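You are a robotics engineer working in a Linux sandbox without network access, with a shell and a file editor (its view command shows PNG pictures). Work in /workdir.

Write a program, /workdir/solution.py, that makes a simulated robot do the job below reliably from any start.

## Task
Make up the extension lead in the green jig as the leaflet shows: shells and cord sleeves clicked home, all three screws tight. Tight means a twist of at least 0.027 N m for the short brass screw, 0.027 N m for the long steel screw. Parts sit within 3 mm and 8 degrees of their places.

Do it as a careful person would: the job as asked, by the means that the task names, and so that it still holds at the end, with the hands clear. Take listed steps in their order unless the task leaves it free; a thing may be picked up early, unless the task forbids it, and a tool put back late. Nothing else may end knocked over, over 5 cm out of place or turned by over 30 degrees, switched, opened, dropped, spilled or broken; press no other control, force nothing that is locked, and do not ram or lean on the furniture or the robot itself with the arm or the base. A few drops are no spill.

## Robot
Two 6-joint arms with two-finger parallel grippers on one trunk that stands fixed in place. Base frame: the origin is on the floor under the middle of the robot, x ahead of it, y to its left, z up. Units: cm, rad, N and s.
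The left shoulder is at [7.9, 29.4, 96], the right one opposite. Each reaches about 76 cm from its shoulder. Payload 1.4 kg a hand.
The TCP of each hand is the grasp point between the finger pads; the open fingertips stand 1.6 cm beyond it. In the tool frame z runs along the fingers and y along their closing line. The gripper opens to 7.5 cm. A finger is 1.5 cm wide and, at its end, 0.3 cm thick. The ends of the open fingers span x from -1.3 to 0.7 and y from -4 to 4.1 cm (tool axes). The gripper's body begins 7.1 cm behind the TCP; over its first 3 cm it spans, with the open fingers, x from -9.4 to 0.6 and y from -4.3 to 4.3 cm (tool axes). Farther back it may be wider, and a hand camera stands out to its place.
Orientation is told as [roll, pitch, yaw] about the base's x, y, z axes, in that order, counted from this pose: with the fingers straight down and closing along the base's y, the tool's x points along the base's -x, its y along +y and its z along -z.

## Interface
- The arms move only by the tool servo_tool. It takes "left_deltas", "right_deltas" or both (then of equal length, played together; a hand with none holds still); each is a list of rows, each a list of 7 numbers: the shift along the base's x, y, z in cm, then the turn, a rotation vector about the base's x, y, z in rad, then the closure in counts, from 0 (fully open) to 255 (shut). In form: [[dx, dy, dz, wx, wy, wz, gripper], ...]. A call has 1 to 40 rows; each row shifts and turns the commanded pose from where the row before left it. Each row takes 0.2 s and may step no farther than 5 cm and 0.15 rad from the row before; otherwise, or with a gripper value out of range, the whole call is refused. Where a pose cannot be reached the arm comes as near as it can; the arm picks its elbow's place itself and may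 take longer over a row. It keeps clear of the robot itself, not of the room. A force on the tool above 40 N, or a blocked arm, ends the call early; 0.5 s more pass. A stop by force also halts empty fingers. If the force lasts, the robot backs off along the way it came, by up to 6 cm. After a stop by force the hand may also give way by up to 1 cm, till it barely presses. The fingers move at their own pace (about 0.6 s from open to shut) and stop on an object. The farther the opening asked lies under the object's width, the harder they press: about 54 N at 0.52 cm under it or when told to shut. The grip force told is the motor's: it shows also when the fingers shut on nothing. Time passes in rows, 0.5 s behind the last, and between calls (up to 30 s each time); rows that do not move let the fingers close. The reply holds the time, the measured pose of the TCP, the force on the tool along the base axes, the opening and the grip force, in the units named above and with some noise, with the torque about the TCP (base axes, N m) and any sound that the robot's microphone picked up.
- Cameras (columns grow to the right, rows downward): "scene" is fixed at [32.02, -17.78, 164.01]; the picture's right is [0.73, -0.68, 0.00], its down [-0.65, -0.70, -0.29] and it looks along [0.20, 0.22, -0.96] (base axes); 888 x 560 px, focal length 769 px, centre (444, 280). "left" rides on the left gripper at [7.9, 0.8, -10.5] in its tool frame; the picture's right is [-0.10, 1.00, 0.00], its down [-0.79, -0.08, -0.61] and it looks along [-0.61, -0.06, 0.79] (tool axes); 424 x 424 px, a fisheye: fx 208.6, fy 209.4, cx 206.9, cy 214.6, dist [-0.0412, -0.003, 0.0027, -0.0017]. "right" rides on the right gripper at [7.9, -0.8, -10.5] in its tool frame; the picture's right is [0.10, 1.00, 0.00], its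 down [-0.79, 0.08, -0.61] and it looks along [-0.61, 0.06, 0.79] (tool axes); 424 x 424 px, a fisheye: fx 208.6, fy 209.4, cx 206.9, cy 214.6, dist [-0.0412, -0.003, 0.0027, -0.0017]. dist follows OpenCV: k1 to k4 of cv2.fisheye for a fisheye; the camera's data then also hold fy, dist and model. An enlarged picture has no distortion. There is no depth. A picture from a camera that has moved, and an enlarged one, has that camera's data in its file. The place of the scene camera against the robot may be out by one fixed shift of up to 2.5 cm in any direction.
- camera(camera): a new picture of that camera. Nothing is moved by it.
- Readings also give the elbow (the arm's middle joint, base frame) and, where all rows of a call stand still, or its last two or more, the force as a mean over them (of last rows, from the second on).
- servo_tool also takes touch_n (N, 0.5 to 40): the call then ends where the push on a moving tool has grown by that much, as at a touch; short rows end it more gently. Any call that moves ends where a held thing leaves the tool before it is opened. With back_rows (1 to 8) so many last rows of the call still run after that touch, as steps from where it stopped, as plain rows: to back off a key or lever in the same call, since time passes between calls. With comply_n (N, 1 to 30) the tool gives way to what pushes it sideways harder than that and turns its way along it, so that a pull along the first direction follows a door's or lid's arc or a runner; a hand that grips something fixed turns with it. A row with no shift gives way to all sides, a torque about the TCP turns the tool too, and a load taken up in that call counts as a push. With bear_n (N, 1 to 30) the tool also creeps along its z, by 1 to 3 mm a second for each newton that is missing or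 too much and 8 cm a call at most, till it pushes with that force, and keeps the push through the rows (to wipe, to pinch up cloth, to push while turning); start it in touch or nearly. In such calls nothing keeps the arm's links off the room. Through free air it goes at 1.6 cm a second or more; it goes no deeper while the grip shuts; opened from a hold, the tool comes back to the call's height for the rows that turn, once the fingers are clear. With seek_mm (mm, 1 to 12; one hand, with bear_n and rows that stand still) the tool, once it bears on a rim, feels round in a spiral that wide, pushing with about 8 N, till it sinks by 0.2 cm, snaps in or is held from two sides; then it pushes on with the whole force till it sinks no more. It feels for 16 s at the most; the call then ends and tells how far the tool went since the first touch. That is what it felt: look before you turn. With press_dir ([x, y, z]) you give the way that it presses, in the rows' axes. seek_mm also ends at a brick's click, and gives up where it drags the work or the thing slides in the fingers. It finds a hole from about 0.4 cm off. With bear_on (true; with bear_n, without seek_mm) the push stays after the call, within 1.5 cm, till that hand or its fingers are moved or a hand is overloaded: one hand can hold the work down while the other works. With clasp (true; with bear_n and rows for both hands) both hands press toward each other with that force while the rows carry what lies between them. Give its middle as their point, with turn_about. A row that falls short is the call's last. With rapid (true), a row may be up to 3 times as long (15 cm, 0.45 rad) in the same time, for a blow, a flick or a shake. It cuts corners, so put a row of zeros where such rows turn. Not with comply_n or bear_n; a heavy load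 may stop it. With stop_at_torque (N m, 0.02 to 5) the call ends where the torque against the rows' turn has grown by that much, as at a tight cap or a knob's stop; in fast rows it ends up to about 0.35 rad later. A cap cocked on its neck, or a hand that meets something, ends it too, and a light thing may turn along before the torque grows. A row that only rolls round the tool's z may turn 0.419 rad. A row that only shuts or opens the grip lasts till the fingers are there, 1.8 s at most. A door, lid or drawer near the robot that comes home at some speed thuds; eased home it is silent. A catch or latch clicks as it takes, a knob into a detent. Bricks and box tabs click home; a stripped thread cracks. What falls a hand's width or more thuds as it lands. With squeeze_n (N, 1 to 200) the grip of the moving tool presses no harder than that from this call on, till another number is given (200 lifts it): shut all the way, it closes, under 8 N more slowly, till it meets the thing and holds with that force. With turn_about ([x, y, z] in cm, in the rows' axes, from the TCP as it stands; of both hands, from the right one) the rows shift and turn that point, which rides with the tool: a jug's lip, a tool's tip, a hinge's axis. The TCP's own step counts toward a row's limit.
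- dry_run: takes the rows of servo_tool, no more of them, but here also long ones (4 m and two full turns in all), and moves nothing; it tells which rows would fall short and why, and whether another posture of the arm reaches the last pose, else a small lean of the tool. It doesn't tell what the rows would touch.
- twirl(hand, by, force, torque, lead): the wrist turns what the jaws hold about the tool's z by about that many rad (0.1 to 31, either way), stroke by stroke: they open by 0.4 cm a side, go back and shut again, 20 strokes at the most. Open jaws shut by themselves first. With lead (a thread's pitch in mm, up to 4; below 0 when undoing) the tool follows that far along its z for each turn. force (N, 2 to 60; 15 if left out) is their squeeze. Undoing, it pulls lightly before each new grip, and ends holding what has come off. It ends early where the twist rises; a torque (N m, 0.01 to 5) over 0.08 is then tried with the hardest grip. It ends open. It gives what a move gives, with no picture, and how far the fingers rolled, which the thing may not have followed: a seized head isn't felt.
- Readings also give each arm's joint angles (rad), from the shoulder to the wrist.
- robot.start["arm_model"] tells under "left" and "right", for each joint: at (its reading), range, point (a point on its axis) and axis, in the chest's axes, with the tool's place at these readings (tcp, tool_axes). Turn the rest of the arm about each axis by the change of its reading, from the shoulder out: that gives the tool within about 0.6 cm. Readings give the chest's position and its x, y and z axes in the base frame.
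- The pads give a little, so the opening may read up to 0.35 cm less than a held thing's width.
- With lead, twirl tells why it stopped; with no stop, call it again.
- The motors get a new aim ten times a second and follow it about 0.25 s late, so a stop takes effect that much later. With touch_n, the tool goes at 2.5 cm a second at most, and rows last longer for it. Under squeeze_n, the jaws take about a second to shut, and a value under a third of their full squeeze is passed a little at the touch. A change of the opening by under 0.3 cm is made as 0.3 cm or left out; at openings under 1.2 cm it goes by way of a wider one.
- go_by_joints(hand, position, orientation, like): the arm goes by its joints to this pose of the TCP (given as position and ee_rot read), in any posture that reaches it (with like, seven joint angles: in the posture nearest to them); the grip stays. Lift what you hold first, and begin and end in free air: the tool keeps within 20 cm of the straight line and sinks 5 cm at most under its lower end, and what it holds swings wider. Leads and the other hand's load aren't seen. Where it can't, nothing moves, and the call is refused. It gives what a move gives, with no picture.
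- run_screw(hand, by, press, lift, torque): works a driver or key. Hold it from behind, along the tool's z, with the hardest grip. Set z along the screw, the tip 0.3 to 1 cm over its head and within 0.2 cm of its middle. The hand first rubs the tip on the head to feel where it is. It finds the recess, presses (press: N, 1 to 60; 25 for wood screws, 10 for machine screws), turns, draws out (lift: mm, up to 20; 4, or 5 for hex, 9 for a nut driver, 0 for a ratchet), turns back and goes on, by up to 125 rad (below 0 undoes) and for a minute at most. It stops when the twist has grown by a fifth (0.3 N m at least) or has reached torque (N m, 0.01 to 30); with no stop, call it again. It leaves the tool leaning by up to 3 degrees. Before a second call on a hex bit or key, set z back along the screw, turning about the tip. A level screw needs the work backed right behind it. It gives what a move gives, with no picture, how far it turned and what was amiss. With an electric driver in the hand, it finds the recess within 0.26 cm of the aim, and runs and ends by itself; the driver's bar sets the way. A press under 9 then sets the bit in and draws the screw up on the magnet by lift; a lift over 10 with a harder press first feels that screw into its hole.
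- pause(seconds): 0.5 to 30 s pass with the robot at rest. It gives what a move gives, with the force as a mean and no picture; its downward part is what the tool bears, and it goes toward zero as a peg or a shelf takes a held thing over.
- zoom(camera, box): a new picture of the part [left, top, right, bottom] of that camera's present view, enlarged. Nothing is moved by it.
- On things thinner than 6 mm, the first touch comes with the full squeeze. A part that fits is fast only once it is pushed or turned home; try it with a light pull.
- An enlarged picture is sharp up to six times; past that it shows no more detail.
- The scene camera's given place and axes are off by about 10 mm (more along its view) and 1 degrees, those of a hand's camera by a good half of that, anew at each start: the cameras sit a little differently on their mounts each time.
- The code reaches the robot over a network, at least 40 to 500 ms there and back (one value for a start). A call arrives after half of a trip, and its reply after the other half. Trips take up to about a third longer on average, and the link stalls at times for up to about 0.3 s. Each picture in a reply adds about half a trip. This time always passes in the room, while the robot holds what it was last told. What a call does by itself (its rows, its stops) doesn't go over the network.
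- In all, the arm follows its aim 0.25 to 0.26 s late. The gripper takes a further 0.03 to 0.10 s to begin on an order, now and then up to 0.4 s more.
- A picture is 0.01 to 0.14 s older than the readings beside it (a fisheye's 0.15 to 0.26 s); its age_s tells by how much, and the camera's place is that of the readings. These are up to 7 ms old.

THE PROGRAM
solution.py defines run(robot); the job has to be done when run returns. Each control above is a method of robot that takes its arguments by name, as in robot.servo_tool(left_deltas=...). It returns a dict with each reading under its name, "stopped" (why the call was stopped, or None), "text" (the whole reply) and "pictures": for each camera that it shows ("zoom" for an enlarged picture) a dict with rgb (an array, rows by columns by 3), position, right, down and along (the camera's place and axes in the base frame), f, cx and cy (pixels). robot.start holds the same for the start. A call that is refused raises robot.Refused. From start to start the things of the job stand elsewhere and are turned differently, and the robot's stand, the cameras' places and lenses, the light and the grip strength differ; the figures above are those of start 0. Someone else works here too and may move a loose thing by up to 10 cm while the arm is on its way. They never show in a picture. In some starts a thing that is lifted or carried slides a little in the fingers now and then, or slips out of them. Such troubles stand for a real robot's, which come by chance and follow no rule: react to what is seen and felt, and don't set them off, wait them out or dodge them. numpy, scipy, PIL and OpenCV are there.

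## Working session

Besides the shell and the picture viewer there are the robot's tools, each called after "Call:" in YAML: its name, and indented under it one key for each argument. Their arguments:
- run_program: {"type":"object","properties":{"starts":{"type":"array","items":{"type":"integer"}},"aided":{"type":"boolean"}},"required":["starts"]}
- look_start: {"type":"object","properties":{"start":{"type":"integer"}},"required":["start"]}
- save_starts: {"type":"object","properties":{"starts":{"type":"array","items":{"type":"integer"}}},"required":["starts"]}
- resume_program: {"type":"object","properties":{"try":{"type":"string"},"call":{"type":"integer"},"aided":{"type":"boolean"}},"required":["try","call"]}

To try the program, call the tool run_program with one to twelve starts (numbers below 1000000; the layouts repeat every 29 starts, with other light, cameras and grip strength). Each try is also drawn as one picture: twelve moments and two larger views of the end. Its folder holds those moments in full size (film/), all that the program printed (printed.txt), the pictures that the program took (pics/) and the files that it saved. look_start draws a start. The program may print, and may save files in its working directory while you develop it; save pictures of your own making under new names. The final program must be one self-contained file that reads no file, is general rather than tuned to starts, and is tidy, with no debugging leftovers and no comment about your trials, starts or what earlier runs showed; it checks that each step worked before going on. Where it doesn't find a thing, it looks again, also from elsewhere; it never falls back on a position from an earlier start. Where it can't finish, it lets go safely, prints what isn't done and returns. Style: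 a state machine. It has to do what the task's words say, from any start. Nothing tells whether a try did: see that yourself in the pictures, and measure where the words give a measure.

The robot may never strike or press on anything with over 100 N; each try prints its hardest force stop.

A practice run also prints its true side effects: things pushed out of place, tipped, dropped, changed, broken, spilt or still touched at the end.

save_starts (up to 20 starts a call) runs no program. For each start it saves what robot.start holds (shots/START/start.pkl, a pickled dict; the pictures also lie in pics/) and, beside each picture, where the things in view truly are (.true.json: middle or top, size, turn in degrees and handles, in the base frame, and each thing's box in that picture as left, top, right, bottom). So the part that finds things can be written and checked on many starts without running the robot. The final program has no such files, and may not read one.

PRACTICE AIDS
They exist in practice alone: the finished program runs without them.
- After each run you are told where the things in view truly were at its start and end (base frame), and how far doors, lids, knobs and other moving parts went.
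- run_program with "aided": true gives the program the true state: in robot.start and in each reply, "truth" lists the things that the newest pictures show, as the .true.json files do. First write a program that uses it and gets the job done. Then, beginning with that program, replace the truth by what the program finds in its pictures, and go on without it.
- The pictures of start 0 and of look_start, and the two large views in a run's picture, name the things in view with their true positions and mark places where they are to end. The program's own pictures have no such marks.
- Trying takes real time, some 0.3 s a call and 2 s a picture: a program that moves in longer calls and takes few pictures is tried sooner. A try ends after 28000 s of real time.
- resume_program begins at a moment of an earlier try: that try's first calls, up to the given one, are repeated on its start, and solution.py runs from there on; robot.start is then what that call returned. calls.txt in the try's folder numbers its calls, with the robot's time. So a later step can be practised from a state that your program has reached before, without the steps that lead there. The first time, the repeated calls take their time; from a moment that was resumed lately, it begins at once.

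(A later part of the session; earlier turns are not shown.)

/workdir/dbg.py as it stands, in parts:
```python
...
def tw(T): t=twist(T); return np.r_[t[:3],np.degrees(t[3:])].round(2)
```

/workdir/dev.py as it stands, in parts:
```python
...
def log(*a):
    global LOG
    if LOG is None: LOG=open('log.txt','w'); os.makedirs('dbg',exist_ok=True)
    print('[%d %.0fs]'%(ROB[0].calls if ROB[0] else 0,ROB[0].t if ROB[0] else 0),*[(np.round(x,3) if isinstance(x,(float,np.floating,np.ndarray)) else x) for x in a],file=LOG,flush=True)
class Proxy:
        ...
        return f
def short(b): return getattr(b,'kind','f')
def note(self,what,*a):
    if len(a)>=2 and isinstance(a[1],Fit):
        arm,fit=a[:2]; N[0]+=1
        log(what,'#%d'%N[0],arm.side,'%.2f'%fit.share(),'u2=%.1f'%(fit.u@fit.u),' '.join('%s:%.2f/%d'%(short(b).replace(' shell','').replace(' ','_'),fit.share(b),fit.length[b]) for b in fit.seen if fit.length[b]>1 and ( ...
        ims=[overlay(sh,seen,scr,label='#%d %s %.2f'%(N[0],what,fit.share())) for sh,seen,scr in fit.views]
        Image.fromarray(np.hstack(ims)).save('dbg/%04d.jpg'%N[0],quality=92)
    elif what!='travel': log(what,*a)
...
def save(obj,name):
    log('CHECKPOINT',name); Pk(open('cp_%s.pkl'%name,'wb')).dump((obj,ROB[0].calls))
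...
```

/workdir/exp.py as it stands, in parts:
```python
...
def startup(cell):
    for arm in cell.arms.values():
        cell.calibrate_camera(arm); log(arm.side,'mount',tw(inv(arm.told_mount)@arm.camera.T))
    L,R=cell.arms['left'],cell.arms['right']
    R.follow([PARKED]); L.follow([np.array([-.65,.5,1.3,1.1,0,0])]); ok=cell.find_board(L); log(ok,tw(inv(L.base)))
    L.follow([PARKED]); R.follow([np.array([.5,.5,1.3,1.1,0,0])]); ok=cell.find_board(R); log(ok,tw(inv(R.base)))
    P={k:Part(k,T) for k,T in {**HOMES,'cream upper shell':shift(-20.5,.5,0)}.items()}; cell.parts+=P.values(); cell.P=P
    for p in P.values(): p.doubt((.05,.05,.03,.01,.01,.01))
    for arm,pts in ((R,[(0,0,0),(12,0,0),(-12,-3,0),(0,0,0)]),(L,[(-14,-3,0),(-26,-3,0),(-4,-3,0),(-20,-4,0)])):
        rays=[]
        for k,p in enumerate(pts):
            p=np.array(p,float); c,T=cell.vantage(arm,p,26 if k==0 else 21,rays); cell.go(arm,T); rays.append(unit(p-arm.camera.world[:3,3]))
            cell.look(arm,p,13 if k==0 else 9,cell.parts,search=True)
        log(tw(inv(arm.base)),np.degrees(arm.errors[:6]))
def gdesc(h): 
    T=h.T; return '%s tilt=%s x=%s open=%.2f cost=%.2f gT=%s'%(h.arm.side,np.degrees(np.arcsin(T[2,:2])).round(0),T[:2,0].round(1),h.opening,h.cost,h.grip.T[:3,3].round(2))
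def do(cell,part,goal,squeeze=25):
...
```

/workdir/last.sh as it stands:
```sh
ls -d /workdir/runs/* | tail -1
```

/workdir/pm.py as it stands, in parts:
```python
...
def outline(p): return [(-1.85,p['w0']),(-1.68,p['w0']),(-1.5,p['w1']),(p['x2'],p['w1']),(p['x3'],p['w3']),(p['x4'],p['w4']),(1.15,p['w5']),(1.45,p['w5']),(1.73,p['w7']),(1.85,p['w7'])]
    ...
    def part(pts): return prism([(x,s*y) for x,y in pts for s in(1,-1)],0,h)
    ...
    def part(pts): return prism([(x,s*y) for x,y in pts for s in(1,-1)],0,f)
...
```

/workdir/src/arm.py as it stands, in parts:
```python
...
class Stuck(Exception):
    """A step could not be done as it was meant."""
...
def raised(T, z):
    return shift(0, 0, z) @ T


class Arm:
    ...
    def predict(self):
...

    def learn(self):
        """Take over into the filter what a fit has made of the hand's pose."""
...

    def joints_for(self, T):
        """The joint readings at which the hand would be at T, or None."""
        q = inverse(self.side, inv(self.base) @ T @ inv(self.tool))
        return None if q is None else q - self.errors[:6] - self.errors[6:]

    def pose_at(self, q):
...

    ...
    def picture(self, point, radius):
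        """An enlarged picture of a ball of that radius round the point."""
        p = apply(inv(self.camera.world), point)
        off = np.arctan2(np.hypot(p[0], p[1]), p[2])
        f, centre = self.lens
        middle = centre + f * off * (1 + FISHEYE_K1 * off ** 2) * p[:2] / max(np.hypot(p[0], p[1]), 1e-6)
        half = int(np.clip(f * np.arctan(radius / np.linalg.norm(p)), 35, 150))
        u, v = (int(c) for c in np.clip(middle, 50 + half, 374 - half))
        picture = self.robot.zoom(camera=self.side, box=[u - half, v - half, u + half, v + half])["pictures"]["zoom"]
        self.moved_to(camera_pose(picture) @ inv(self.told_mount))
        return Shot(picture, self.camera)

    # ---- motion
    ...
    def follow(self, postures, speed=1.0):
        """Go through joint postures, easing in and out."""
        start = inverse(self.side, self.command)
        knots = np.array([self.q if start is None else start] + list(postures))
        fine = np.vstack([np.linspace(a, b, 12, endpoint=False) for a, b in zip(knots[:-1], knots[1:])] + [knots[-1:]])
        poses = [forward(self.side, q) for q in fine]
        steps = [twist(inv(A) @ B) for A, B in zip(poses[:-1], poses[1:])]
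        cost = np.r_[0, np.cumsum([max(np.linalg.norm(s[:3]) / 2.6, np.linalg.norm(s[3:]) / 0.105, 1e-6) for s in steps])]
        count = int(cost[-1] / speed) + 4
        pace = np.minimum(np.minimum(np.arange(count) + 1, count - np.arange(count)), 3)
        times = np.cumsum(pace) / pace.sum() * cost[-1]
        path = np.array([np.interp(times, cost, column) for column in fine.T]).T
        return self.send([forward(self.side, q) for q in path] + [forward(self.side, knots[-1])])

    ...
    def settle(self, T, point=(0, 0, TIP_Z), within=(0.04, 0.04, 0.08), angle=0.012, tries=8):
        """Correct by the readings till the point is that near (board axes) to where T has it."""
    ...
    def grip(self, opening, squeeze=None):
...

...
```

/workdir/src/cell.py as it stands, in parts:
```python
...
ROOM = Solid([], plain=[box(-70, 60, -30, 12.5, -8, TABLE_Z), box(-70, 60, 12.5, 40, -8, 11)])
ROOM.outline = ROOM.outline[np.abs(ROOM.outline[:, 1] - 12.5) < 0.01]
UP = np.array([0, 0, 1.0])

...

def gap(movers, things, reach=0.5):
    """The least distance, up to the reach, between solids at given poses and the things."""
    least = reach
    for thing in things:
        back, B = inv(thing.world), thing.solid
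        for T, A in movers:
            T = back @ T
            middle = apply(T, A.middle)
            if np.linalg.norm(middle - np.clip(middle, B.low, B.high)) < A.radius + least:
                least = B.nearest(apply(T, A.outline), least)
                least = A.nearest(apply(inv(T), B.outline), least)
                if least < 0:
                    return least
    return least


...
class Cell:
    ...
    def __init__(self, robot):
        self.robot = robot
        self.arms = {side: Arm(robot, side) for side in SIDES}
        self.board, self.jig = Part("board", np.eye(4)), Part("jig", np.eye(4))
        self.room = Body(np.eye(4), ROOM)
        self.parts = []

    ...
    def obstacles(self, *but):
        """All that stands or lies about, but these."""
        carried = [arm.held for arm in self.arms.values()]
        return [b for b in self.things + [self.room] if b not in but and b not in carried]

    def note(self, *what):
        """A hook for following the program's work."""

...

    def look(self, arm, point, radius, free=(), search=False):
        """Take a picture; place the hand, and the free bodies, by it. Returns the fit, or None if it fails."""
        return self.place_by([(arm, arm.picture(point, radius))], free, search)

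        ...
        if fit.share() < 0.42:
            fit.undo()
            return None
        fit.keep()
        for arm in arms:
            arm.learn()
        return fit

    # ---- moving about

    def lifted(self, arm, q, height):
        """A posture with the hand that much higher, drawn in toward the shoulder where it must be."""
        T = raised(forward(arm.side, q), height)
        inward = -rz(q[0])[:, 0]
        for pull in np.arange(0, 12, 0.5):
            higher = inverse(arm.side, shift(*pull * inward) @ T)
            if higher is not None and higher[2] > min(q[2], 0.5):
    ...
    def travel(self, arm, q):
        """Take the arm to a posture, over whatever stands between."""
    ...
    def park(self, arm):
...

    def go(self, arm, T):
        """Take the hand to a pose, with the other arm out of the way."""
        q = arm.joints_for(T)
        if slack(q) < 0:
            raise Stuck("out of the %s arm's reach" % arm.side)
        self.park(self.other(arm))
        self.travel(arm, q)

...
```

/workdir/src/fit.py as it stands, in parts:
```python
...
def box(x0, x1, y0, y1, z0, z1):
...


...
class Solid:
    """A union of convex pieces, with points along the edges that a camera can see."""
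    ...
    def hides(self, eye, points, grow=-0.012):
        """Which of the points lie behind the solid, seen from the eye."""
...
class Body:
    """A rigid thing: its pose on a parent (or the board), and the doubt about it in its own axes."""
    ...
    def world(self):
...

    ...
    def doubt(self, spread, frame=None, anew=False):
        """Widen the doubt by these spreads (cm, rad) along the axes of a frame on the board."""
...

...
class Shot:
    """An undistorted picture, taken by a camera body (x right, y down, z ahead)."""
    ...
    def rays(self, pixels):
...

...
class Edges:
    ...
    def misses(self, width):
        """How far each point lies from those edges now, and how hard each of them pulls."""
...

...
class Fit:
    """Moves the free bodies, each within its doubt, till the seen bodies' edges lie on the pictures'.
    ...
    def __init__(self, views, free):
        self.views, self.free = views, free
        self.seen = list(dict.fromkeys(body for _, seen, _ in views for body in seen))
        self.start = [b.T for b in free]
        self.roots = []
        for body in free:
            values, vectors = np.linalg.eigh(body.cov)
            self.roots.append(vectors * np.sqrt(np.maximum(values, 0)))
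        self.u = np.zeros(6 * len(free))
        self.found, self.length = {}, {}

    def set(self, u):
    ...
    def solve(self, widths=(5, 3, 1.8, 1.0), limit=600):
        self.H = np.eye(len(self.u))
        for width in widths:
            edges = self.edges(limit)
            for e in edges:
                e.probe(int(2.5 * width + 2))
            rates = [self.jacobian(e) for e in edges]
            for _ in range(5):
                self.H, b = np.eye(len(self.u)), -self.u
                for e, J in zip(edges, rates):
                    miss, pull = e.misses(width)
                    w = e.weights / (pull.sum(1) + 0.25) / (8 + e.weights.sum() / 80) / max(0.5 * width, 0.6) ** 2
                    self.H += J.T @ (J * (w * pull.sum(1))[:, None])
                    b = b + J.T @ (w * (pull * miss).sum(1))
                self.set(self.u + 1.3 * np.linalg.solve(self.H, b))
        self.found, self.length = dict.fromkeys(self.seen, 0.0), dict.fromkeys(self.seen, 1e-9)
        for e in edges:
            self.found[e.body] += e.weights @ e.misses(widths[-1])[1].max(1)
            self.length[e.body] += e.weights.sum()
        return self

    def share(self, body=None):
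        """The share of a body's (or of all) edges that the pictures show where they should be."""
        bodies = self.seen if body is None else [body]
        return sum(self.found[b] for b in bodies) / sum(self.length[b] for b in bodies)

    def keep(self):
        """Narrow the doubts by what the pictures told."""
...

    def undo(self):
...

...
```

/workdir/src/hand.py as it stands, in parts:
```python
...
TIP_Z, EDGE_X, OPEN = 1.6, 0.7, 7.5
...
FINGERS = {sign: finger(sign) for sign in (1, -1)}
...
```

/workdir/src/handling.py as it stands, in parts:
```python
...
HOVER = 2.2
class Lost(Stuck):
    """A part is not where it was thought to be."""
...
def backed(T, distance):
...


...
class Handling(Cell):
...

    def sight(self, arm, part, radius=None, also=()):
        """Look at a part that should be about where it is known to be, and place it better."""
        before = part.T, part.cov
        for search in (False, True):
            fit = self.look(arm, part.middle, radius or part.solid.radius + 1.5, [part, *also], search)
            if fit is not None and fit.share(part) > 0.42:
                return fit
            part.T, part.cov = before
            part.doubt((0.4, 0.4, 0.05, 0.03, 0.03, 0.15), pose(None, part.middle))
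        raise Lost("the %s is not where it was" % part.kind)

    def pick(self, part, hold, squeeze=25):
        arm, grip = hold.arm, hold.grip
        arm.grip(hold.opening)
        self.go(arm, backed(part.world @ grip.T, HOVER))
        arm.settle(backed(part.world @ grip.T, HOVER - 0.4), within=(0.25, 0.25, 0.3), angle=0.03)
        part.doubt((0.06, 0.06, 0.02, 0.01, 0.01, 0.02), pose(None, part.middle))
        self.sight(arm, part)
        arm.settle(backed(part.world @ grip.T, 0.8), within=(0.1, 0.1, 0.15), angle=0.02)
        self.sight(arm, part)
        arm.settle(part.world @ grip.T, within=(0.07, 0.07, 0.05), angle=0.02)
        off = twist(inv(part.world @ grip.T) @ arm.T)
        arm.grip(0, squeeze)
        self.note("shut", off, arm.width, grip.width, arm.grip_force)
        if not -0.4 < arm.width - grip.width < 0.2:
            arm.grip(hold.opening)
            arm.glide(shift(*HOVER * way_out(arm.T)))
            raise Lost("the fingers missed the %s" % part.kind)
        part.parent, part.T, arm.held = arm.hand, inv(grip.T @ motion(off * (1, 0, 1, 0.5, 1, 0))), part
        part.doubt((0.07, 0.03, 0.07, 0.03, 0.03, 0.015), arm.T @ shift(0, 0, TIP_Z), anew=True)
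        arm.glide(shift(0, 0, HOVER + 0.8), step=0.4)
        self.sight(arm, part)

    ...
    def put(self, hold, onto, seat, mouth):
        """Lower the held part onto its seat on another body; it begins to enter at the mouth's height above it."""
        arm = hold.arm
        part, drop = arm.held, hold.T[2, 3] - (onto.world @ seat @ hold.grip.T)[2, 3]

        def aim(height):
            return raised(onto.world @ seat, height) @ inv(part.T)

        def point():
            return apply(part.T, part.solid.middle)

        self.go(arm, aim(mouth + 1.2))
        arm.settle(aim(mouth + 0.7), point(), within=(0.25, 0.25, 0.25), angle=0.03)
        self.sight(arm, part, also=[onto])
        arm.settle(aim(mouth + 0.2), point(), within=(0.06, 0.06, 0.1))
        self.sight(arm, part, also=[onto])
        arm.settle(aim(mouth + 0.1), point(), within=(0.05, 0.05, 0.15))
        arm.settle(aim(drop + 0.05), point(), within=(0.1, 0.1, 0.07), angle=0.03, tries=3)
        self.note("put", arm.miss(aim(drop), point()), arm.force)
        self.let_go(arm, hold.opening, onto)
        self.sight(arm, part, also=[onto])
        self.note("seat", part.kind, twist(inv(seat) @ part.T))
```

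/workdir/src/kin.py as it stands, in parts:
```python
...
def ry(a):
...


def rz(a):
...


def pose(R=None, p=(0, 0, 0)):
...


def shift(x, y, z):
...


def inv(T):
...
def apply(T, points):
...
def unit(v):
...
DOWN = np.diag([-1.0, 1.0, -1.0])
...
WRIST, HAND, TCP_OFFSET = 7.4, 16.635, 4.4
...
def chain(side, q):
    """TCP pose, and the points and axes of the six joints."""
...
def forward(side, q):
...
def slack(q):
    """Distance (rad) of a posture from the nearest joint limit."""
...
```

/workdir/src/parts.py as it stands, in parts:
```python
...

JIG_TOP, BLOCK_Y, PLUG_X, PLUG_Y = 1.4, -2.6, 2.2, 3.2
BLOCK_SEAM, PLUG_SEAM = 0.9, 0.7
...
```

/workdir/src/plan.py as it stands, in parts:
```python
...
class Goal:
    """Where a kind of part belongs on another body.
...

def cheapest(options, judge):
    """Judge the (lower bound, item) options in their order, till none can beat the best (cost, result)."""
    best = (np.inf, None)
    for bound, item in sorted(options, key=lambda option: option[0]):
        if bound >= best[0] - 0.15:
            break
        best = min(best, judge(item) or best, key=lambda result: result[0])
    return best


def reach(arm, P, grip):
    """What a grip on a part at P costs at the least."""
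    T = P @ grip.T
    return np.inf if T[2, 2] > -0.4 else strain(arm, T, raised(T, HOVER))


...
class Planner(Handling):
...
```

View /workdir/pics/a.png

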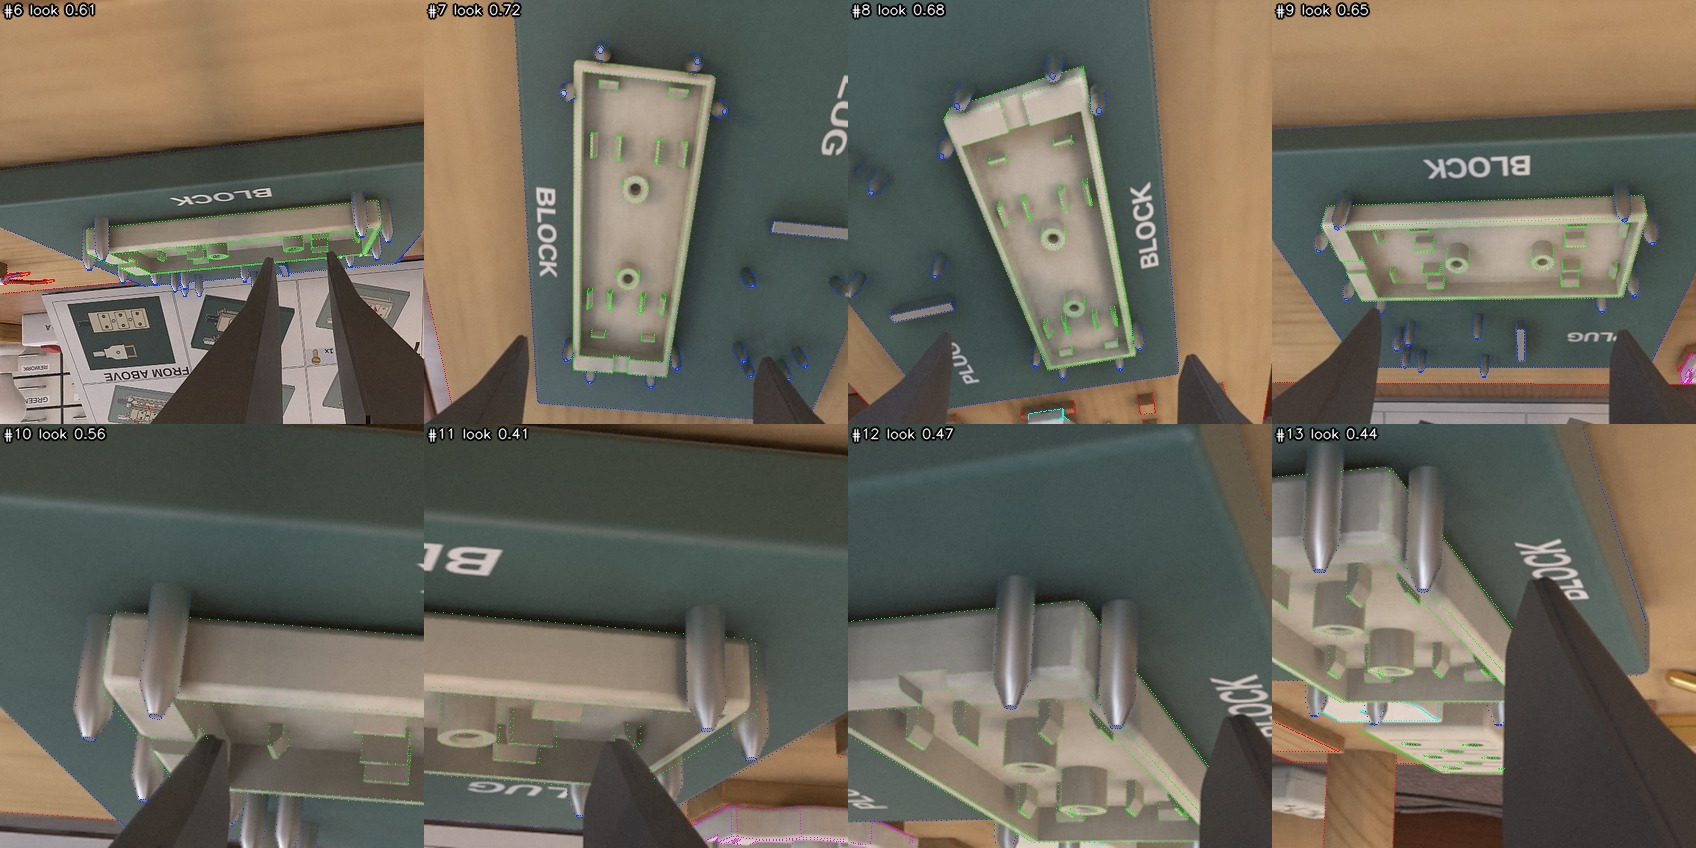

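```bash
cd /workdir; python3 - <<'E'
s=open('src/parts.py').read()
s=s.replace("JIG_TOP, BLOCK_Y, PLUG_X, PLUG_Y = 1.4, -2.6, 2.2, 3.2","JIG_TOP, JIG_SEAT, BLOCK_Y, PLUG_X, PLUG_Y = 1.4, 1.55, -2.6, 2.2, 3.2")
open('src/parts.py','w').write(s)
s=open('src/plan.py').read()
s=s.replace("JIG_TOP","JIG_SEAT")
open('src/plan.py','w').write(s)

s=open('src/arm.py').read()
s=s.replace('''        return Shot(picture, self.camera)
''','''        lens = Body(np.eye(4), None, self.camera).doubt((0.01, 0.01, 0.005 * np.linalg.norm(p), 0.001, 0.001, 0.001))
        return Shot(picture, lens)

    def links(self, q):
        """Points along the middle of the arm, from the elbow to the palm, in the robot's own frame."""
        T, points, _ = chain(self.side, q)
        knots = [points[2], points[3], points[4], apply(T, (-TCP_OFFSET, 0, -9))]
        return np.vstack([np.linspace(a, b, 5) for a, b in zip(knots[:-1], knots[1:])])
''').replace("[forward(self.side, knots[-1])])","[forward(self.side, knots[-1])] * 2)")
s=s.replace('''    def joints_for(self, T):''','''    def move_fingers(self, change):
        """The fingers lie by this change (tool axes) from where the camera was thought to have them."""
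        self.tool, self.camera.T = self.tool @ change, inv(change) @ self.camera.T
        self.predict()

    def joints_for(self, T):''')
open('src/arm.py','w').write(s)

s=open('src/fit.py').read()
s=s.replace('''        self.found, self.length = dict.fromkeys(self.seen, 0.0), dict.fromkeys(self.seen, 1e-9)
        for e in edges:
            self.found[e.body] += e.weights @ e.misses(widths[-1])[1].max(1)
            self.length[e.body] += e.weights.sum()
        return self

    def share(self, body=None):
        """The share of a body's (or of all) edges that the pictures show where they should be."""
        bodies = self.seen if body is None else [body]
        return sum(self.found[b] for b in bodies) / sum(self.length[b] for b in bodies)
''','''        self.tally = [(e.body, e.shot, e.weights @ e.misses(widths[-1])[1].max(1), e.weights.sum()) for e in edges]
        return self

    def lengths(self, body=None, shot=None):
        """How much of the edges (pixels; of one body, in one picture, or all) was found, and how much should show."""
        rows = [row[2:] for row in self.tally if body in (None, row[0]) and shot in (None, row[1])]
        return np.sum(rows + [(0, 1e-9)], axis=0)

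    def share(self, body=None, shot=None):
        return np.divide(*self.lengths(body, shot))
''').replace("        self.found, self.length = {}, {}\n","        self.tally = []\n")
s=s.replace("        self.seen = list(dict.fromkeys(body for _, seen, _ in views for body in seen))\n","")
open('src/fit.py','w').write(s)

s=open('src/cell.py').read()
s=s.replace('''        self.room = Body(np.eye(4), ROOM)
''','''        self.room, self.jig_slab = Body(np.eye(4), ROOM), Body(np.eye(4), JIG_SLAB, self.jig)
''').replace("self.things + [self.room] if","self.things + [self.room, self.jig_slab] if")
s=s.replace("UP = np.array","JIG_SLAB = Solid([], plain=[box(-7.5, 7.5, -6.2, 6.2, 0, JIG_SEAT)])\nUP = np.array")
a=s.index("    def look("); b=s.index("    # ---- moving about")
s=s[:a]+'''    def fit(self, shots, free=(), search=False):
        """Place the hands and the free bodies by the (arm, picture) pairs."""
        arms = list(dict.fromkeys(arm for arm, _ in shots))
        known = [b for b in self.things if b in free or np.trace(b.cov) < 0.1]
        views = [(shot, known + [f for other in arms if other is not arm for f in other.fingers], self.screens) for arm, shot in shots]
        fit = Fit(views, list(free) + [arm.hand for arm in arms] + [shot.camera for _, shot in shots])
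        fit = fit.search() if search else fit.solve((6, 4, 2.5, 1.6, 1.0))
        if fit.share() < 0.48 and not search:
            fit.undo()
            fit.search()
        fit.arms = arms
        self.note("look", arms[0], fit)
        return fit

    @staticmethod
    def accept(fit):
        fit.keep()
        for arm in fit.arms:
            arm.learn()

    def look(self, arm, point, radius, free=(), search=False):
        """Take a picture, and place the hand and the free bodies by it if it shows them well enough."""
        fit = self.fit([(arm, arm.picture(point, radius))], free, search)
        if fit.share() < 0.42:
            fit.undo()
            return False
        self.accept(fit)
        return True

    def calibrate_fingers(self, arm):
        """Let the other hand's camera see the fingertips over the jig, to tell how far ahead of their own camera they are."""
        point = np.array([-2.0, -2.6, 4.0])
        poses = [pose(rz(yaw) @ ry(-pitch) @ DOWN, point + (0, 0, TIP_Z)) for pitch in (0.1, 0.4, 0.7) for yaw in (1.57, 1.0, 2.1)]
        T = next(T for T in poses if slack(arm.joints_for(T)) > 0.2)
        arm.grip(2.5)
        self.go(arm, T)
        self.look(arm, point - (0, 0, 2), 7)
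        if self.post_spotter(arm, point, T):
            jaw = Body(np.eye(4), None, arm.hand).doubt((0.03, 0.03, 0.2, 0, 0, 0), arm.camera.world)
            for finger in arm.fingers:
                finger.parent = jaw
            fit = self.fit([(each, each.picture(point - (0, 0, 1), 5)) for each in (self.other(arm), arm)], [jaw], True)
            for finger in arm.fingers:
                finger.parent = arm.hand
            if min(fit.share(finger) for finger in arm.fingers) > 0.3:
                self.accept(fit)
                arm.move_fingers(jaw.T)
            else:
                fit.undo()

'''+s[b:]
a=s.index("    def go(self, arm, T):")
s=s[:a]+'''    def apart(self, arm, q):
        """How far the middle of the arm's links is from the other arm's, in that posture."""
        other = self.other(arm)
        return np.linalg.norm(arm.links(q)[:, None] - other.links(other.q), axis=2).min()

    def go(self, arm, T):
        """Take the hand to a pose, with the other arm out of the way."""
        q, other = arm.joints_for(T), self.other(arm)
        if slack(q) < 0:
            raise Stuck("out of the %s arm's reach" % arm.side)
        way = np.linspace(arm.q, q, 10)
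        if any(self.apart(arm, p) < 15 or gap(arm.solids(arm.pose_at(p), loaded=True), other.bodies, 4) < 4 for p in way):
            self.park(other)
        self.travel(arm, q)

    def vantages(self, arm, point, distances):
        """Poses of the hand from which its camera sees the point clear of the fingers, each with the ray."""
        aim = unit(arm.camera.T[:3, :3] @ (0, -0.32, 1))
        for heading, tilt, distance in product(np.radians(np.arange(0, 360, 20)), np.radians([8, 20, 32, 44, 56, 68]), distances):
            R = rz(heading) @ ry(np.arctan2(-aim[0], aim[2]) - tilt) @ DOWN
            T = pose(R, point - distance * R @ aim - R @ arm.camera.T[:3, 3])
            q = arm.joints_for(T)
            if slack(q) > 0.08 and q[2] > 0.45:
                yield T, q, R @ aim

    def visible(self, eye, points, solids):
        """The share of the points that none of the (pose, solid) pairs hides."""
        hidden = [solid.hides(apply(inv(T), eye), apply(inv(T), points), 0.1) for T, solid in solids]
        return 1 - np.any(hidden, axis=0).mean() if hidden else 1.0

    def vantage(self, arm, point, distance, unlike=()):
        """The cost and pose of a hand that sees the point from that far, and from other sides than these rays."""
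        tall = [(b.world, b.solid) for b in self.parts if b.kind == "screwdriver" and np.linalg.norm(b.middle - point) > 1]
        options = [(np.arccos(-ray[2]) ** 2 + 3 * sum(np.exp((ray @ seen - 1) / 0.12) for seen in unlike)
                    + 0.08 * np.abs(q - arm.q).sum(), T) for T, q, ray in self.vantages(arm, point, [distance])]
        for cost, T in sorted(options, key=lambda option: option[0]):
            if (self.visible((T @ arm.camera.T)[:3, 3], point + box(-1, 1, -1, 1, 0, 0), tall) == 1
                    and gap(arm.solids(T, loaded=True), self.obstacles(), 1.5) >= 1.5):
                return cost, T
        return np.inf, None

    def post_spotter(self, arm, point, T, points=None):
        """Bring the other hand to see the point across the view that this hand has from T; tells if it can."""
        other = self.other(arm)
        if other.held is not None:
            return False
        own = unit(point - (T @ arm.camera.T)[:3, 3])
        points = point + box(-0.6, 0.6, -0.6, 0.6, -0.3, -0.1) if points is None else points
        working = [Body(*pair) for pair in arm.solids(T) + arm.solids(raised(T, 3))]
        tall = [(b.world, b.solid) for b in self.parts if b.kind == "screwdriver" and b is not arm.held]
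        links = arm.links(arm.joints_for(T))
        options = list(self.vantages(other, point, (20, 26, 33)))
        here = apply(inv(other.camera.world), point)
        if np.linalg.norm(unit(here)[:2] - (0, -0.3)) < 0.3 and here[2] < 36:
            options.append((other.T, other.q, unit(point - other.camera.world[:3, 3])))

        def judge(option):
            cost, pose_, q = option
            if np.linalg.norm(other.links(q)[:, None] - links, axis=2).min() < 16:
                return None
            solids = other.solids(pose_, OPEN)
            if gap(solids, self.obstacles(), 2) < 2 or gap(solids, working, 4.5) < 4.5:
                return None
            return cost + 1.5 * (1 - self.visible((pose_ @ other.camera.T)[:3, 3], points, arm.solids(T) + solids[:2] + tall)), q

        costs = [1.5 * (ray @ own) ** 2 + 0.02 * np.linalg.norm(point - (pose_ @ other.camera.T)[:3, 3]) + 0.3 * (q is not other.q)
                 for pose_, q, ray in options]
        cost, q = cheapest([(c, (c, pose_, q)) for c, (pose_, q, _) in zip(costs, options)], judge)
        self.note("spotter", cost)
        if cost > 2.5:
            return False
        if other.opening < OPEN:
            other.grip(OPEN)
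        if q is not other.q:
            self.travel(other, q)
        return True
'''
p=open('src/plan.py').read()
a=p.index("def cheapest("); b=p.index("def reach(")
ch=p[a:b]; open('src/plan.py','w').write(p[:a]+p[b:])
s=s.replace("def gap(movers",ch+"def gap(movers")
open('src/cell.py','w').write(s)

s=open('src/handling.py').read()
a=s.index("    def sight("); b=s.index("    def pick(")
s=s[:a]+'''    def sight(self, arms, part, radius=None, also=(), point=None):
        """Look from one or both hands at a part that should be about where it is known to be, and place it better."""
        point, radius = part.middle if point is None else point, radius or part.solid.radius + 1.5
        shots, cov = [(arm, arm.picture(point, radius)) for arm in arms], part.cov
        for search in (False, True):
            fit = self.fit(shots, [part, *also], search)
            if len(shots) > 1 and fit.share(None, shots[1][1]) < 0.35:
                fit.undo()
                shots = shots[:1]
                fit = self.fit(shots, [part, *also], search)
            if fit.share() > 0.38 and fit.share(part) > 0.42:
                self.accept(fit)
                return fit
            fit.undo()
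            part.doubt((0.4, 0.4, 0.1, 0.03, 0.03, 0.15), pose(None, part.middle))
        part.cov = cov
        raise Lost("the %s is not where it was" % part.kind)

    def eyes(self, arm, part, P, T):
        """The hands that watch the part at P while this hand is at T."""
        points = apply(P, part.solid.outline[::len(part.solid.outline) // 40])
        return [arm] + [self.other(arm)] * self.post_spotter(arm, apply(P, part.solid.middle), T, points)

'''+s[b:]
s=s.replace('''        arm.settle(backed(part.world @ grip.T, HOVER - 0.4), within=(0.25, 0.25, 0.3), angle=0.03)
''','''        eyes = self.eyes(arm, part, part.world, part.world @ grip.T)
        arm.settle(backed(part.world @ grip.T, HOVER - 0.4), within=(0.25, 0.25, 0.3), angle=0.03)
''').replace("self.sight(arm, part)","self.sight(eyes, part)").replace("self.sight(arm, part, also","self.sight(eyes, part, also")
s=s.replace('''        arm.settle(aim(mouth + 0.7)''','''        eyes = self.eyes(arm, part, raised(onto.world @ seat, mouth), aim(mouth))
        arm.settle(aim(mouth + 0.7)''').replace("aim(drop + 0.05)","aim(drop + 0.1)")
open('src/handling.py','w').write(s)

s=open('dev.py').read()
a=s.index("        log(what,'#%d'%N[0]"); b=s.index("        ims=[overlay")
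s=s[:a]+'''        seen=list(dict.fromkeys(r[0] for r in fit.tally)); L=fit.lengths
        log(what,'#%d'%N[0],arm.side[0],'/'.join('%.2f'%fit.share(None,v[0]) for v in fit.views),'u2=%.0f'%(fit.u@fit.u),' '.join('%s:%.2f/%d'%(short(b).replace(' shell','').replace(' ','_'),fit.share(b),L(b)[1]) for b in seen if b in fit.free[:2] or short(b) in ('jig','f')),'|',' '.join(short(b)[0]+':'+','.join('%.2f'%v if k<3 else '%.1f'%v for k,v in enumerate(tw(inv(s)@b.T))) for s,b in list(zip(fit.start,fit.free))[:3] if not any(b is v[0].camera for v in fit.views) and np.abs(tw(inv(s)@b.T)).max()>0 or what=='camera'),*a[2:])
'''+s[b:]
s=s.replace("def short(b): return getattr(b,'kind','f')","def short(b): return getattr(b,'kind','f' if b.solid in FINGERS.values() else 'hand')")
open('dev.py','w').write(s)
s=open('exp.py').read()
s=s.replace('''def gdesc''','''    for arm in (L,R): cell.calibrate_fingers(arm)
def gdesc''').replace("cell.look(arm,p,13 if k==0 else 9,cell.parts,search=True)","cell.look(arm,p,13 if k==0 else 9,search=True)")
s+='''
def goals(cell):
    P=cell.P
    return dict(cl=Goal('cream lower shell',cell.jig,[shift(0,BLOCK_Y,JIG_SEAT)],1.25,.6),wl=Goal('white lower shell',cell.jig,[shift(PLUG_X,PLUG_Y,JIG_SEAT)],1.05,.5),
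      cu=Goal('cream upper shell',P['cream lower shell'],[shift(0,0,BLOCK_SEAM)],.45,.3),wu=Goal('white upper shell',P['white lower shell'],[shift(0,0,PLUG_SEAM)],.45,.3))
'''
open('exp.py','w').write(s)
E
cat > solution.py <<'E'
import sys; sys.path.insert(0,'/workdir')
from exp import *
def run(robot):
    cell=Planner(Proxy(robot)); startup(cell); save(cell,'start'); P=cell.P; G=goals(cell)
    for k in ('cl','wl','cu','wu'):
        do(cell,P[G[k].kind],G[k]); save(cell,k)
E
```

```text
(no output)
```

Call:
run_program:
  starts: [0]

```text
start 0: the program crashed; ended at 211 s after 99 calls; force stops 0; side effects: none; picture: runs/023_start0/film.png
truly, at the start (base frame, cm): brass prong middle [51.5, 6.3, 73.3], turned 98.0 degrees; brass contact rail middle [49.3, 27.2, 72.2], turned 156.0 degrees; brass prong middle [46.6, 7.3, 73.3], turned 139.0 degrees; brass contact rail middle [48.4, 12.8, 73.5], turned 2.0 degrees; white lower shell middle [60.8, 4.5, 74.0], turned -90.0 degrees; cream lower shell middle [61.0, 13.5, 74.0], turned -90.0 degrees; white upper shell middle [54.6, 4.5, 74.0], turned -90.0 degrees; cream upper shell middle [54.3, 13.5, 73.6], turned -90.0 degrees; white cord sleeve middle [57.0, -21.1, 74.0], turned -90.0 degrees; black cord sleeve middle [51.2, -21.6, 74.0], turned -90.0 degrees; long steel screw middle [55.1, 21.5, 73.2], turned 63.0 degrees; long steel screw middle [42.3, 21.3, 72.2], turned 157.0 degrees; yellow flat screwdriver middle [60.1, 21.8, 79.7], turned -90.0 degrees; green jig middle [53.8, -7.0, 74.4], turned -90.0 degrees; lead work board middle [53.8, -10.0, 74.6], turned -90.0 degrees; short grey cord middle [53.8, -34.6, 73.3]
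truly, at the end (base frame, cm): brass prong middle [51.5, 6.3, 73.3], turned 98.0 degrees; brass contact rail middle [49.3, 27.2, 72.2], turned 156.0 degrees; brass prong middle [46.6, 7.3, 73.3], turned 139.0 degrees; brass contact rail middle [48.4, 12.8, 73.5], turned 2.0 degrees; white lower shell middle [60.8, 4.5, 74.0], turned -90.0 degrees; cream lower shell middle [51.2, -7.0, 75.0], turned -90.0 degrees; white upper shell middle [54.6, 4.5, 74.0], turned -90.0 degrees; cream upper shell middle [54.3, 13.5, 73.6], turned -90.0 degrees; white cord sleeve middle [57.0, -21.1, 74.0], turned -90.0 degrees; black cord sleeve middle [51.2, -21.6, 74.0], turned -90.0 degrees; short brass screw middle [53.0, 20.7, 73.2], turned -68.0 degrees; long steel screw middle [55.2, 21.4, 73.2], turned -9.0 degrees; long steel screw middle [42.3, 21.3, 72.2], turned 157.0 degrees; green jig middle [53.8, -7.0, 74.4], turned -90.0 degrees; lead work board middle [53.8, -10.0, 74.6], turned -90.0 degrees; short grey cord middle [53.8, -34.6, 73.3]
Traceback (most recent call last):
  File "solution.py", line 6, in run
    do(cell,P[G[k].kind],G[k]); save(cell,k)
    ~~^^^^^^^^^^^^^^^^^^^^^^^^
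  File "/workdir/exp.py", line 30, in do
    cell.put(hold,goal.onto,seat,goal.mouth); break
    ~~~~~~~~^^^^^^^^^^^^^^^^^^^^^^^^^^^^^^^^
  File "/workdir/src/handling.py", line 132, in put
    self.sight(eyes, part, also=[onto])
    ~~~~~~~~~~^^^^^^^^^^^^^^^^^^^^^^^^^
  File "/workdir/src/handling.py", line 74, in sight
    raise Lost("the %s is not where it was" % part.kind)
handling.Lost: the cream lower shell is not where it was
```

```bash
cd /workdir; cut -c1-230 $(sh last.sh)/log.txt | tail -n +19
```

```text
[42 104s] look #13 l 0.68 u2=6 jig:0.69/1683 | h:0.02,0.14,0.04,-0.3,-0.1,0.0
[42 104s] spotter 1.734
[45 108s] look #14 r 0.55/0.64 u2=8 jig:0.59/3344 f:0.62/167 f:0.68/360 | h:0.07,0.02,-0.09,0.0,0.0,0.0 h:-0.05,0.03,-0.20,0.1,-0.1,-0.2 h:0.08,-0.01,0.05,-0.0,0.1,0.0
[49 121s] look #15 r 0.64 u2=3 jig:0.64/1723 | h:-0.08,-0.06,0.06,0.0,0.0,0.1
[49 121s] spotter 1.923
[53 128s] look #16 l 0.74/0.60 u2=6 jig:0.69/3734 f:0.85/383 | h:0.01,-0.01,-0.05,0.0,0.0,0.0 h:-0.05,-0.03,0.01,0.1,-0.2,-0.3 h:-0.02,0.02,0.00,0.0,-0.0,0.0
[53 128s] CHECKPOINT start
[53 128s] plan cream lower shell 2.963 7.778 left tilt=[-46.   0.] x=[ 0.  -0.7] open=1.86 cost=0.62 gT=[-1.9  -0.65  1.92] None
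[55 146s] spotter 1.425
[60 153s] look #17 l 0.68/0.60 u2=16 cream_lower:0.61/4863 f:0.80/257 | c:-0.02,0.03,0.00,-0.4,-0.0,-0.3 h:0.03,0.03,0.05,-0.1,0.0,-0.0 h:0.00,0.27,0.09,-0.1,-0.0,0.1
[64 157s] look #18 l 0.68/0.59 u2=12 cream_lower:0.60/4622 f:0.73/291 | c:-0.00,0.00,0.00,0.0,-0.0,-0.0 h:0.03,-0.13,-0.05,0.1,0.0,-0.0 h:-0.00,0.02,-0.01,0.0,-0.0,-0.0
[73 169s] shut [ 0.054  0.04  -0.02  -0.002  0.004 -0.002] 0.65 0.76 44.8
[76 171s] look #19 l 0.67/0.59 u2=13 cream_lower:0.60/4390 f:0.83/313 | c:0.01,0.00,0.01,-0.1,-0.1,-0.2 h:0.10,-0.15,-0.02,-0.0,-0.0,0.1 h:0.01,0.00,-0.00,0.0,-0.0,-0.0
[76 171s] in hand [ 0.07  0.   -0.03 -0.26  0.15 -0.13]
[76 171s] left tilt=[-46.   0.] x=[ 0.  -0.7] open=1.86 cost=0.62 gT=[-1.9  -0.65  1.92]
[78 184s] spotter 1.153
[82 190s] look #20 l 0.56/0.55 u2=22 jig:0.49/2573 cream_lower:0.58/4229 f:0.58/144 f:0.68/307 | c:-0.00,0.00,0.00,-0.1,0.0,0.2 h:-0.07,0.20,0.11,-0.2,0.0,0.2
[92 201s] look #21 l 0.57/0.55 u2=7 jig:0.50/2522 cream_lower:0.58/4247 f:0.65/141 f:0.80/306 | c:0.00,-0.00,0.00,-0.1,-0.0,0.1 h:0.02,0.06,0.02,-0.1,0.0,0.1
[95 207s] put (array([ 0.013, -0.181, -0.911]), array([-0.009,  0.001, -0.003])) [-3.58  -5.715  6.898]
[99 211s] look #22 l 0.47/0.46 u2=7 jig:0.53/2738 cream_lower:0.33/4240 f:0.71/129 f:0.70/305 | c:0.04,-0.06,-0.08,-0.3,0.9,0.1 h:0.10,-0.08,-0.02,0.1,0.1,0.2
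[99 211s] look #23 l 0.48/0.46 u2=7 jig:0.53/2743 cream_lower:0.34/4239 f:0.71/129 f:0.70/305 | c:0.10,-0.07,-0.08,-1.3,0.3,0.3 h:0.10,-0.08,-0.02,0.1,0.1,0.2
```

```bash
cd /workdir; ls; ls src runs | head -100; wc -l src/*.py; cat solution.py
```

```text
__pycache__
a2.py
a3.py
an.py
cal1.py
cal2.py
cal3.py
cams1.pkl
cams2.pkl
cams3.pkl
dbg.py
dev.py
exp.py
finger.pkl
finger2.pkl
fit5.pkl
hm.py
last.sh
mont.py
objs.pkl
olddbg.py
oldfit.py
pfit.py
pics
plot.py
pm.py
reg1.py
reg2.py
reg3.py
reg4.py
reg5.py
replay.py
runs
runs_off
shots
show.py
solution.py
src
start0
study.py
t1.py
v1.py
v2.py
v3.py
v4.py
v5.py
v6.py
runs:
002_start0
003_start3
004_start0
006_start3
007_start1
008_start1
009_start1
009_start13
009_start18
009_start4
009_start8
010_start4
011_start4
012_start4
013_start15
013_start3
014_start15
015_start15
016_start0
016_start15
016_start3
017_start0
017_start3
018_start0
019_start0
020_start0
021_start0
022_start0
023_start0

src:
__pycache__
arm.py
cell.py
fit.py
grips.py
hand.py
handling.py
kin.py
parts.py
plan.py
  208 src/arm.py
  307 src/cell.py
  402 src/fit.py
   77 src/grips.py
   39 src/hand.py
  133 src/handling.py
  134 src/kin.py
  145 src/parts.py
  119 src/plan.py
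 1564 total
import sys; sys.path.insert(0,'/workdir')
from exp import *
def run(robot):
    cell=Planner(Proxy(robot)); startup(cell); save(cell,'start'); P=cell.P; G=goals(cell)
    for k in ('cl','wl','cu','wu'):
        do(cell,P[G[k].kind],G[k]); save(cell,k)
```

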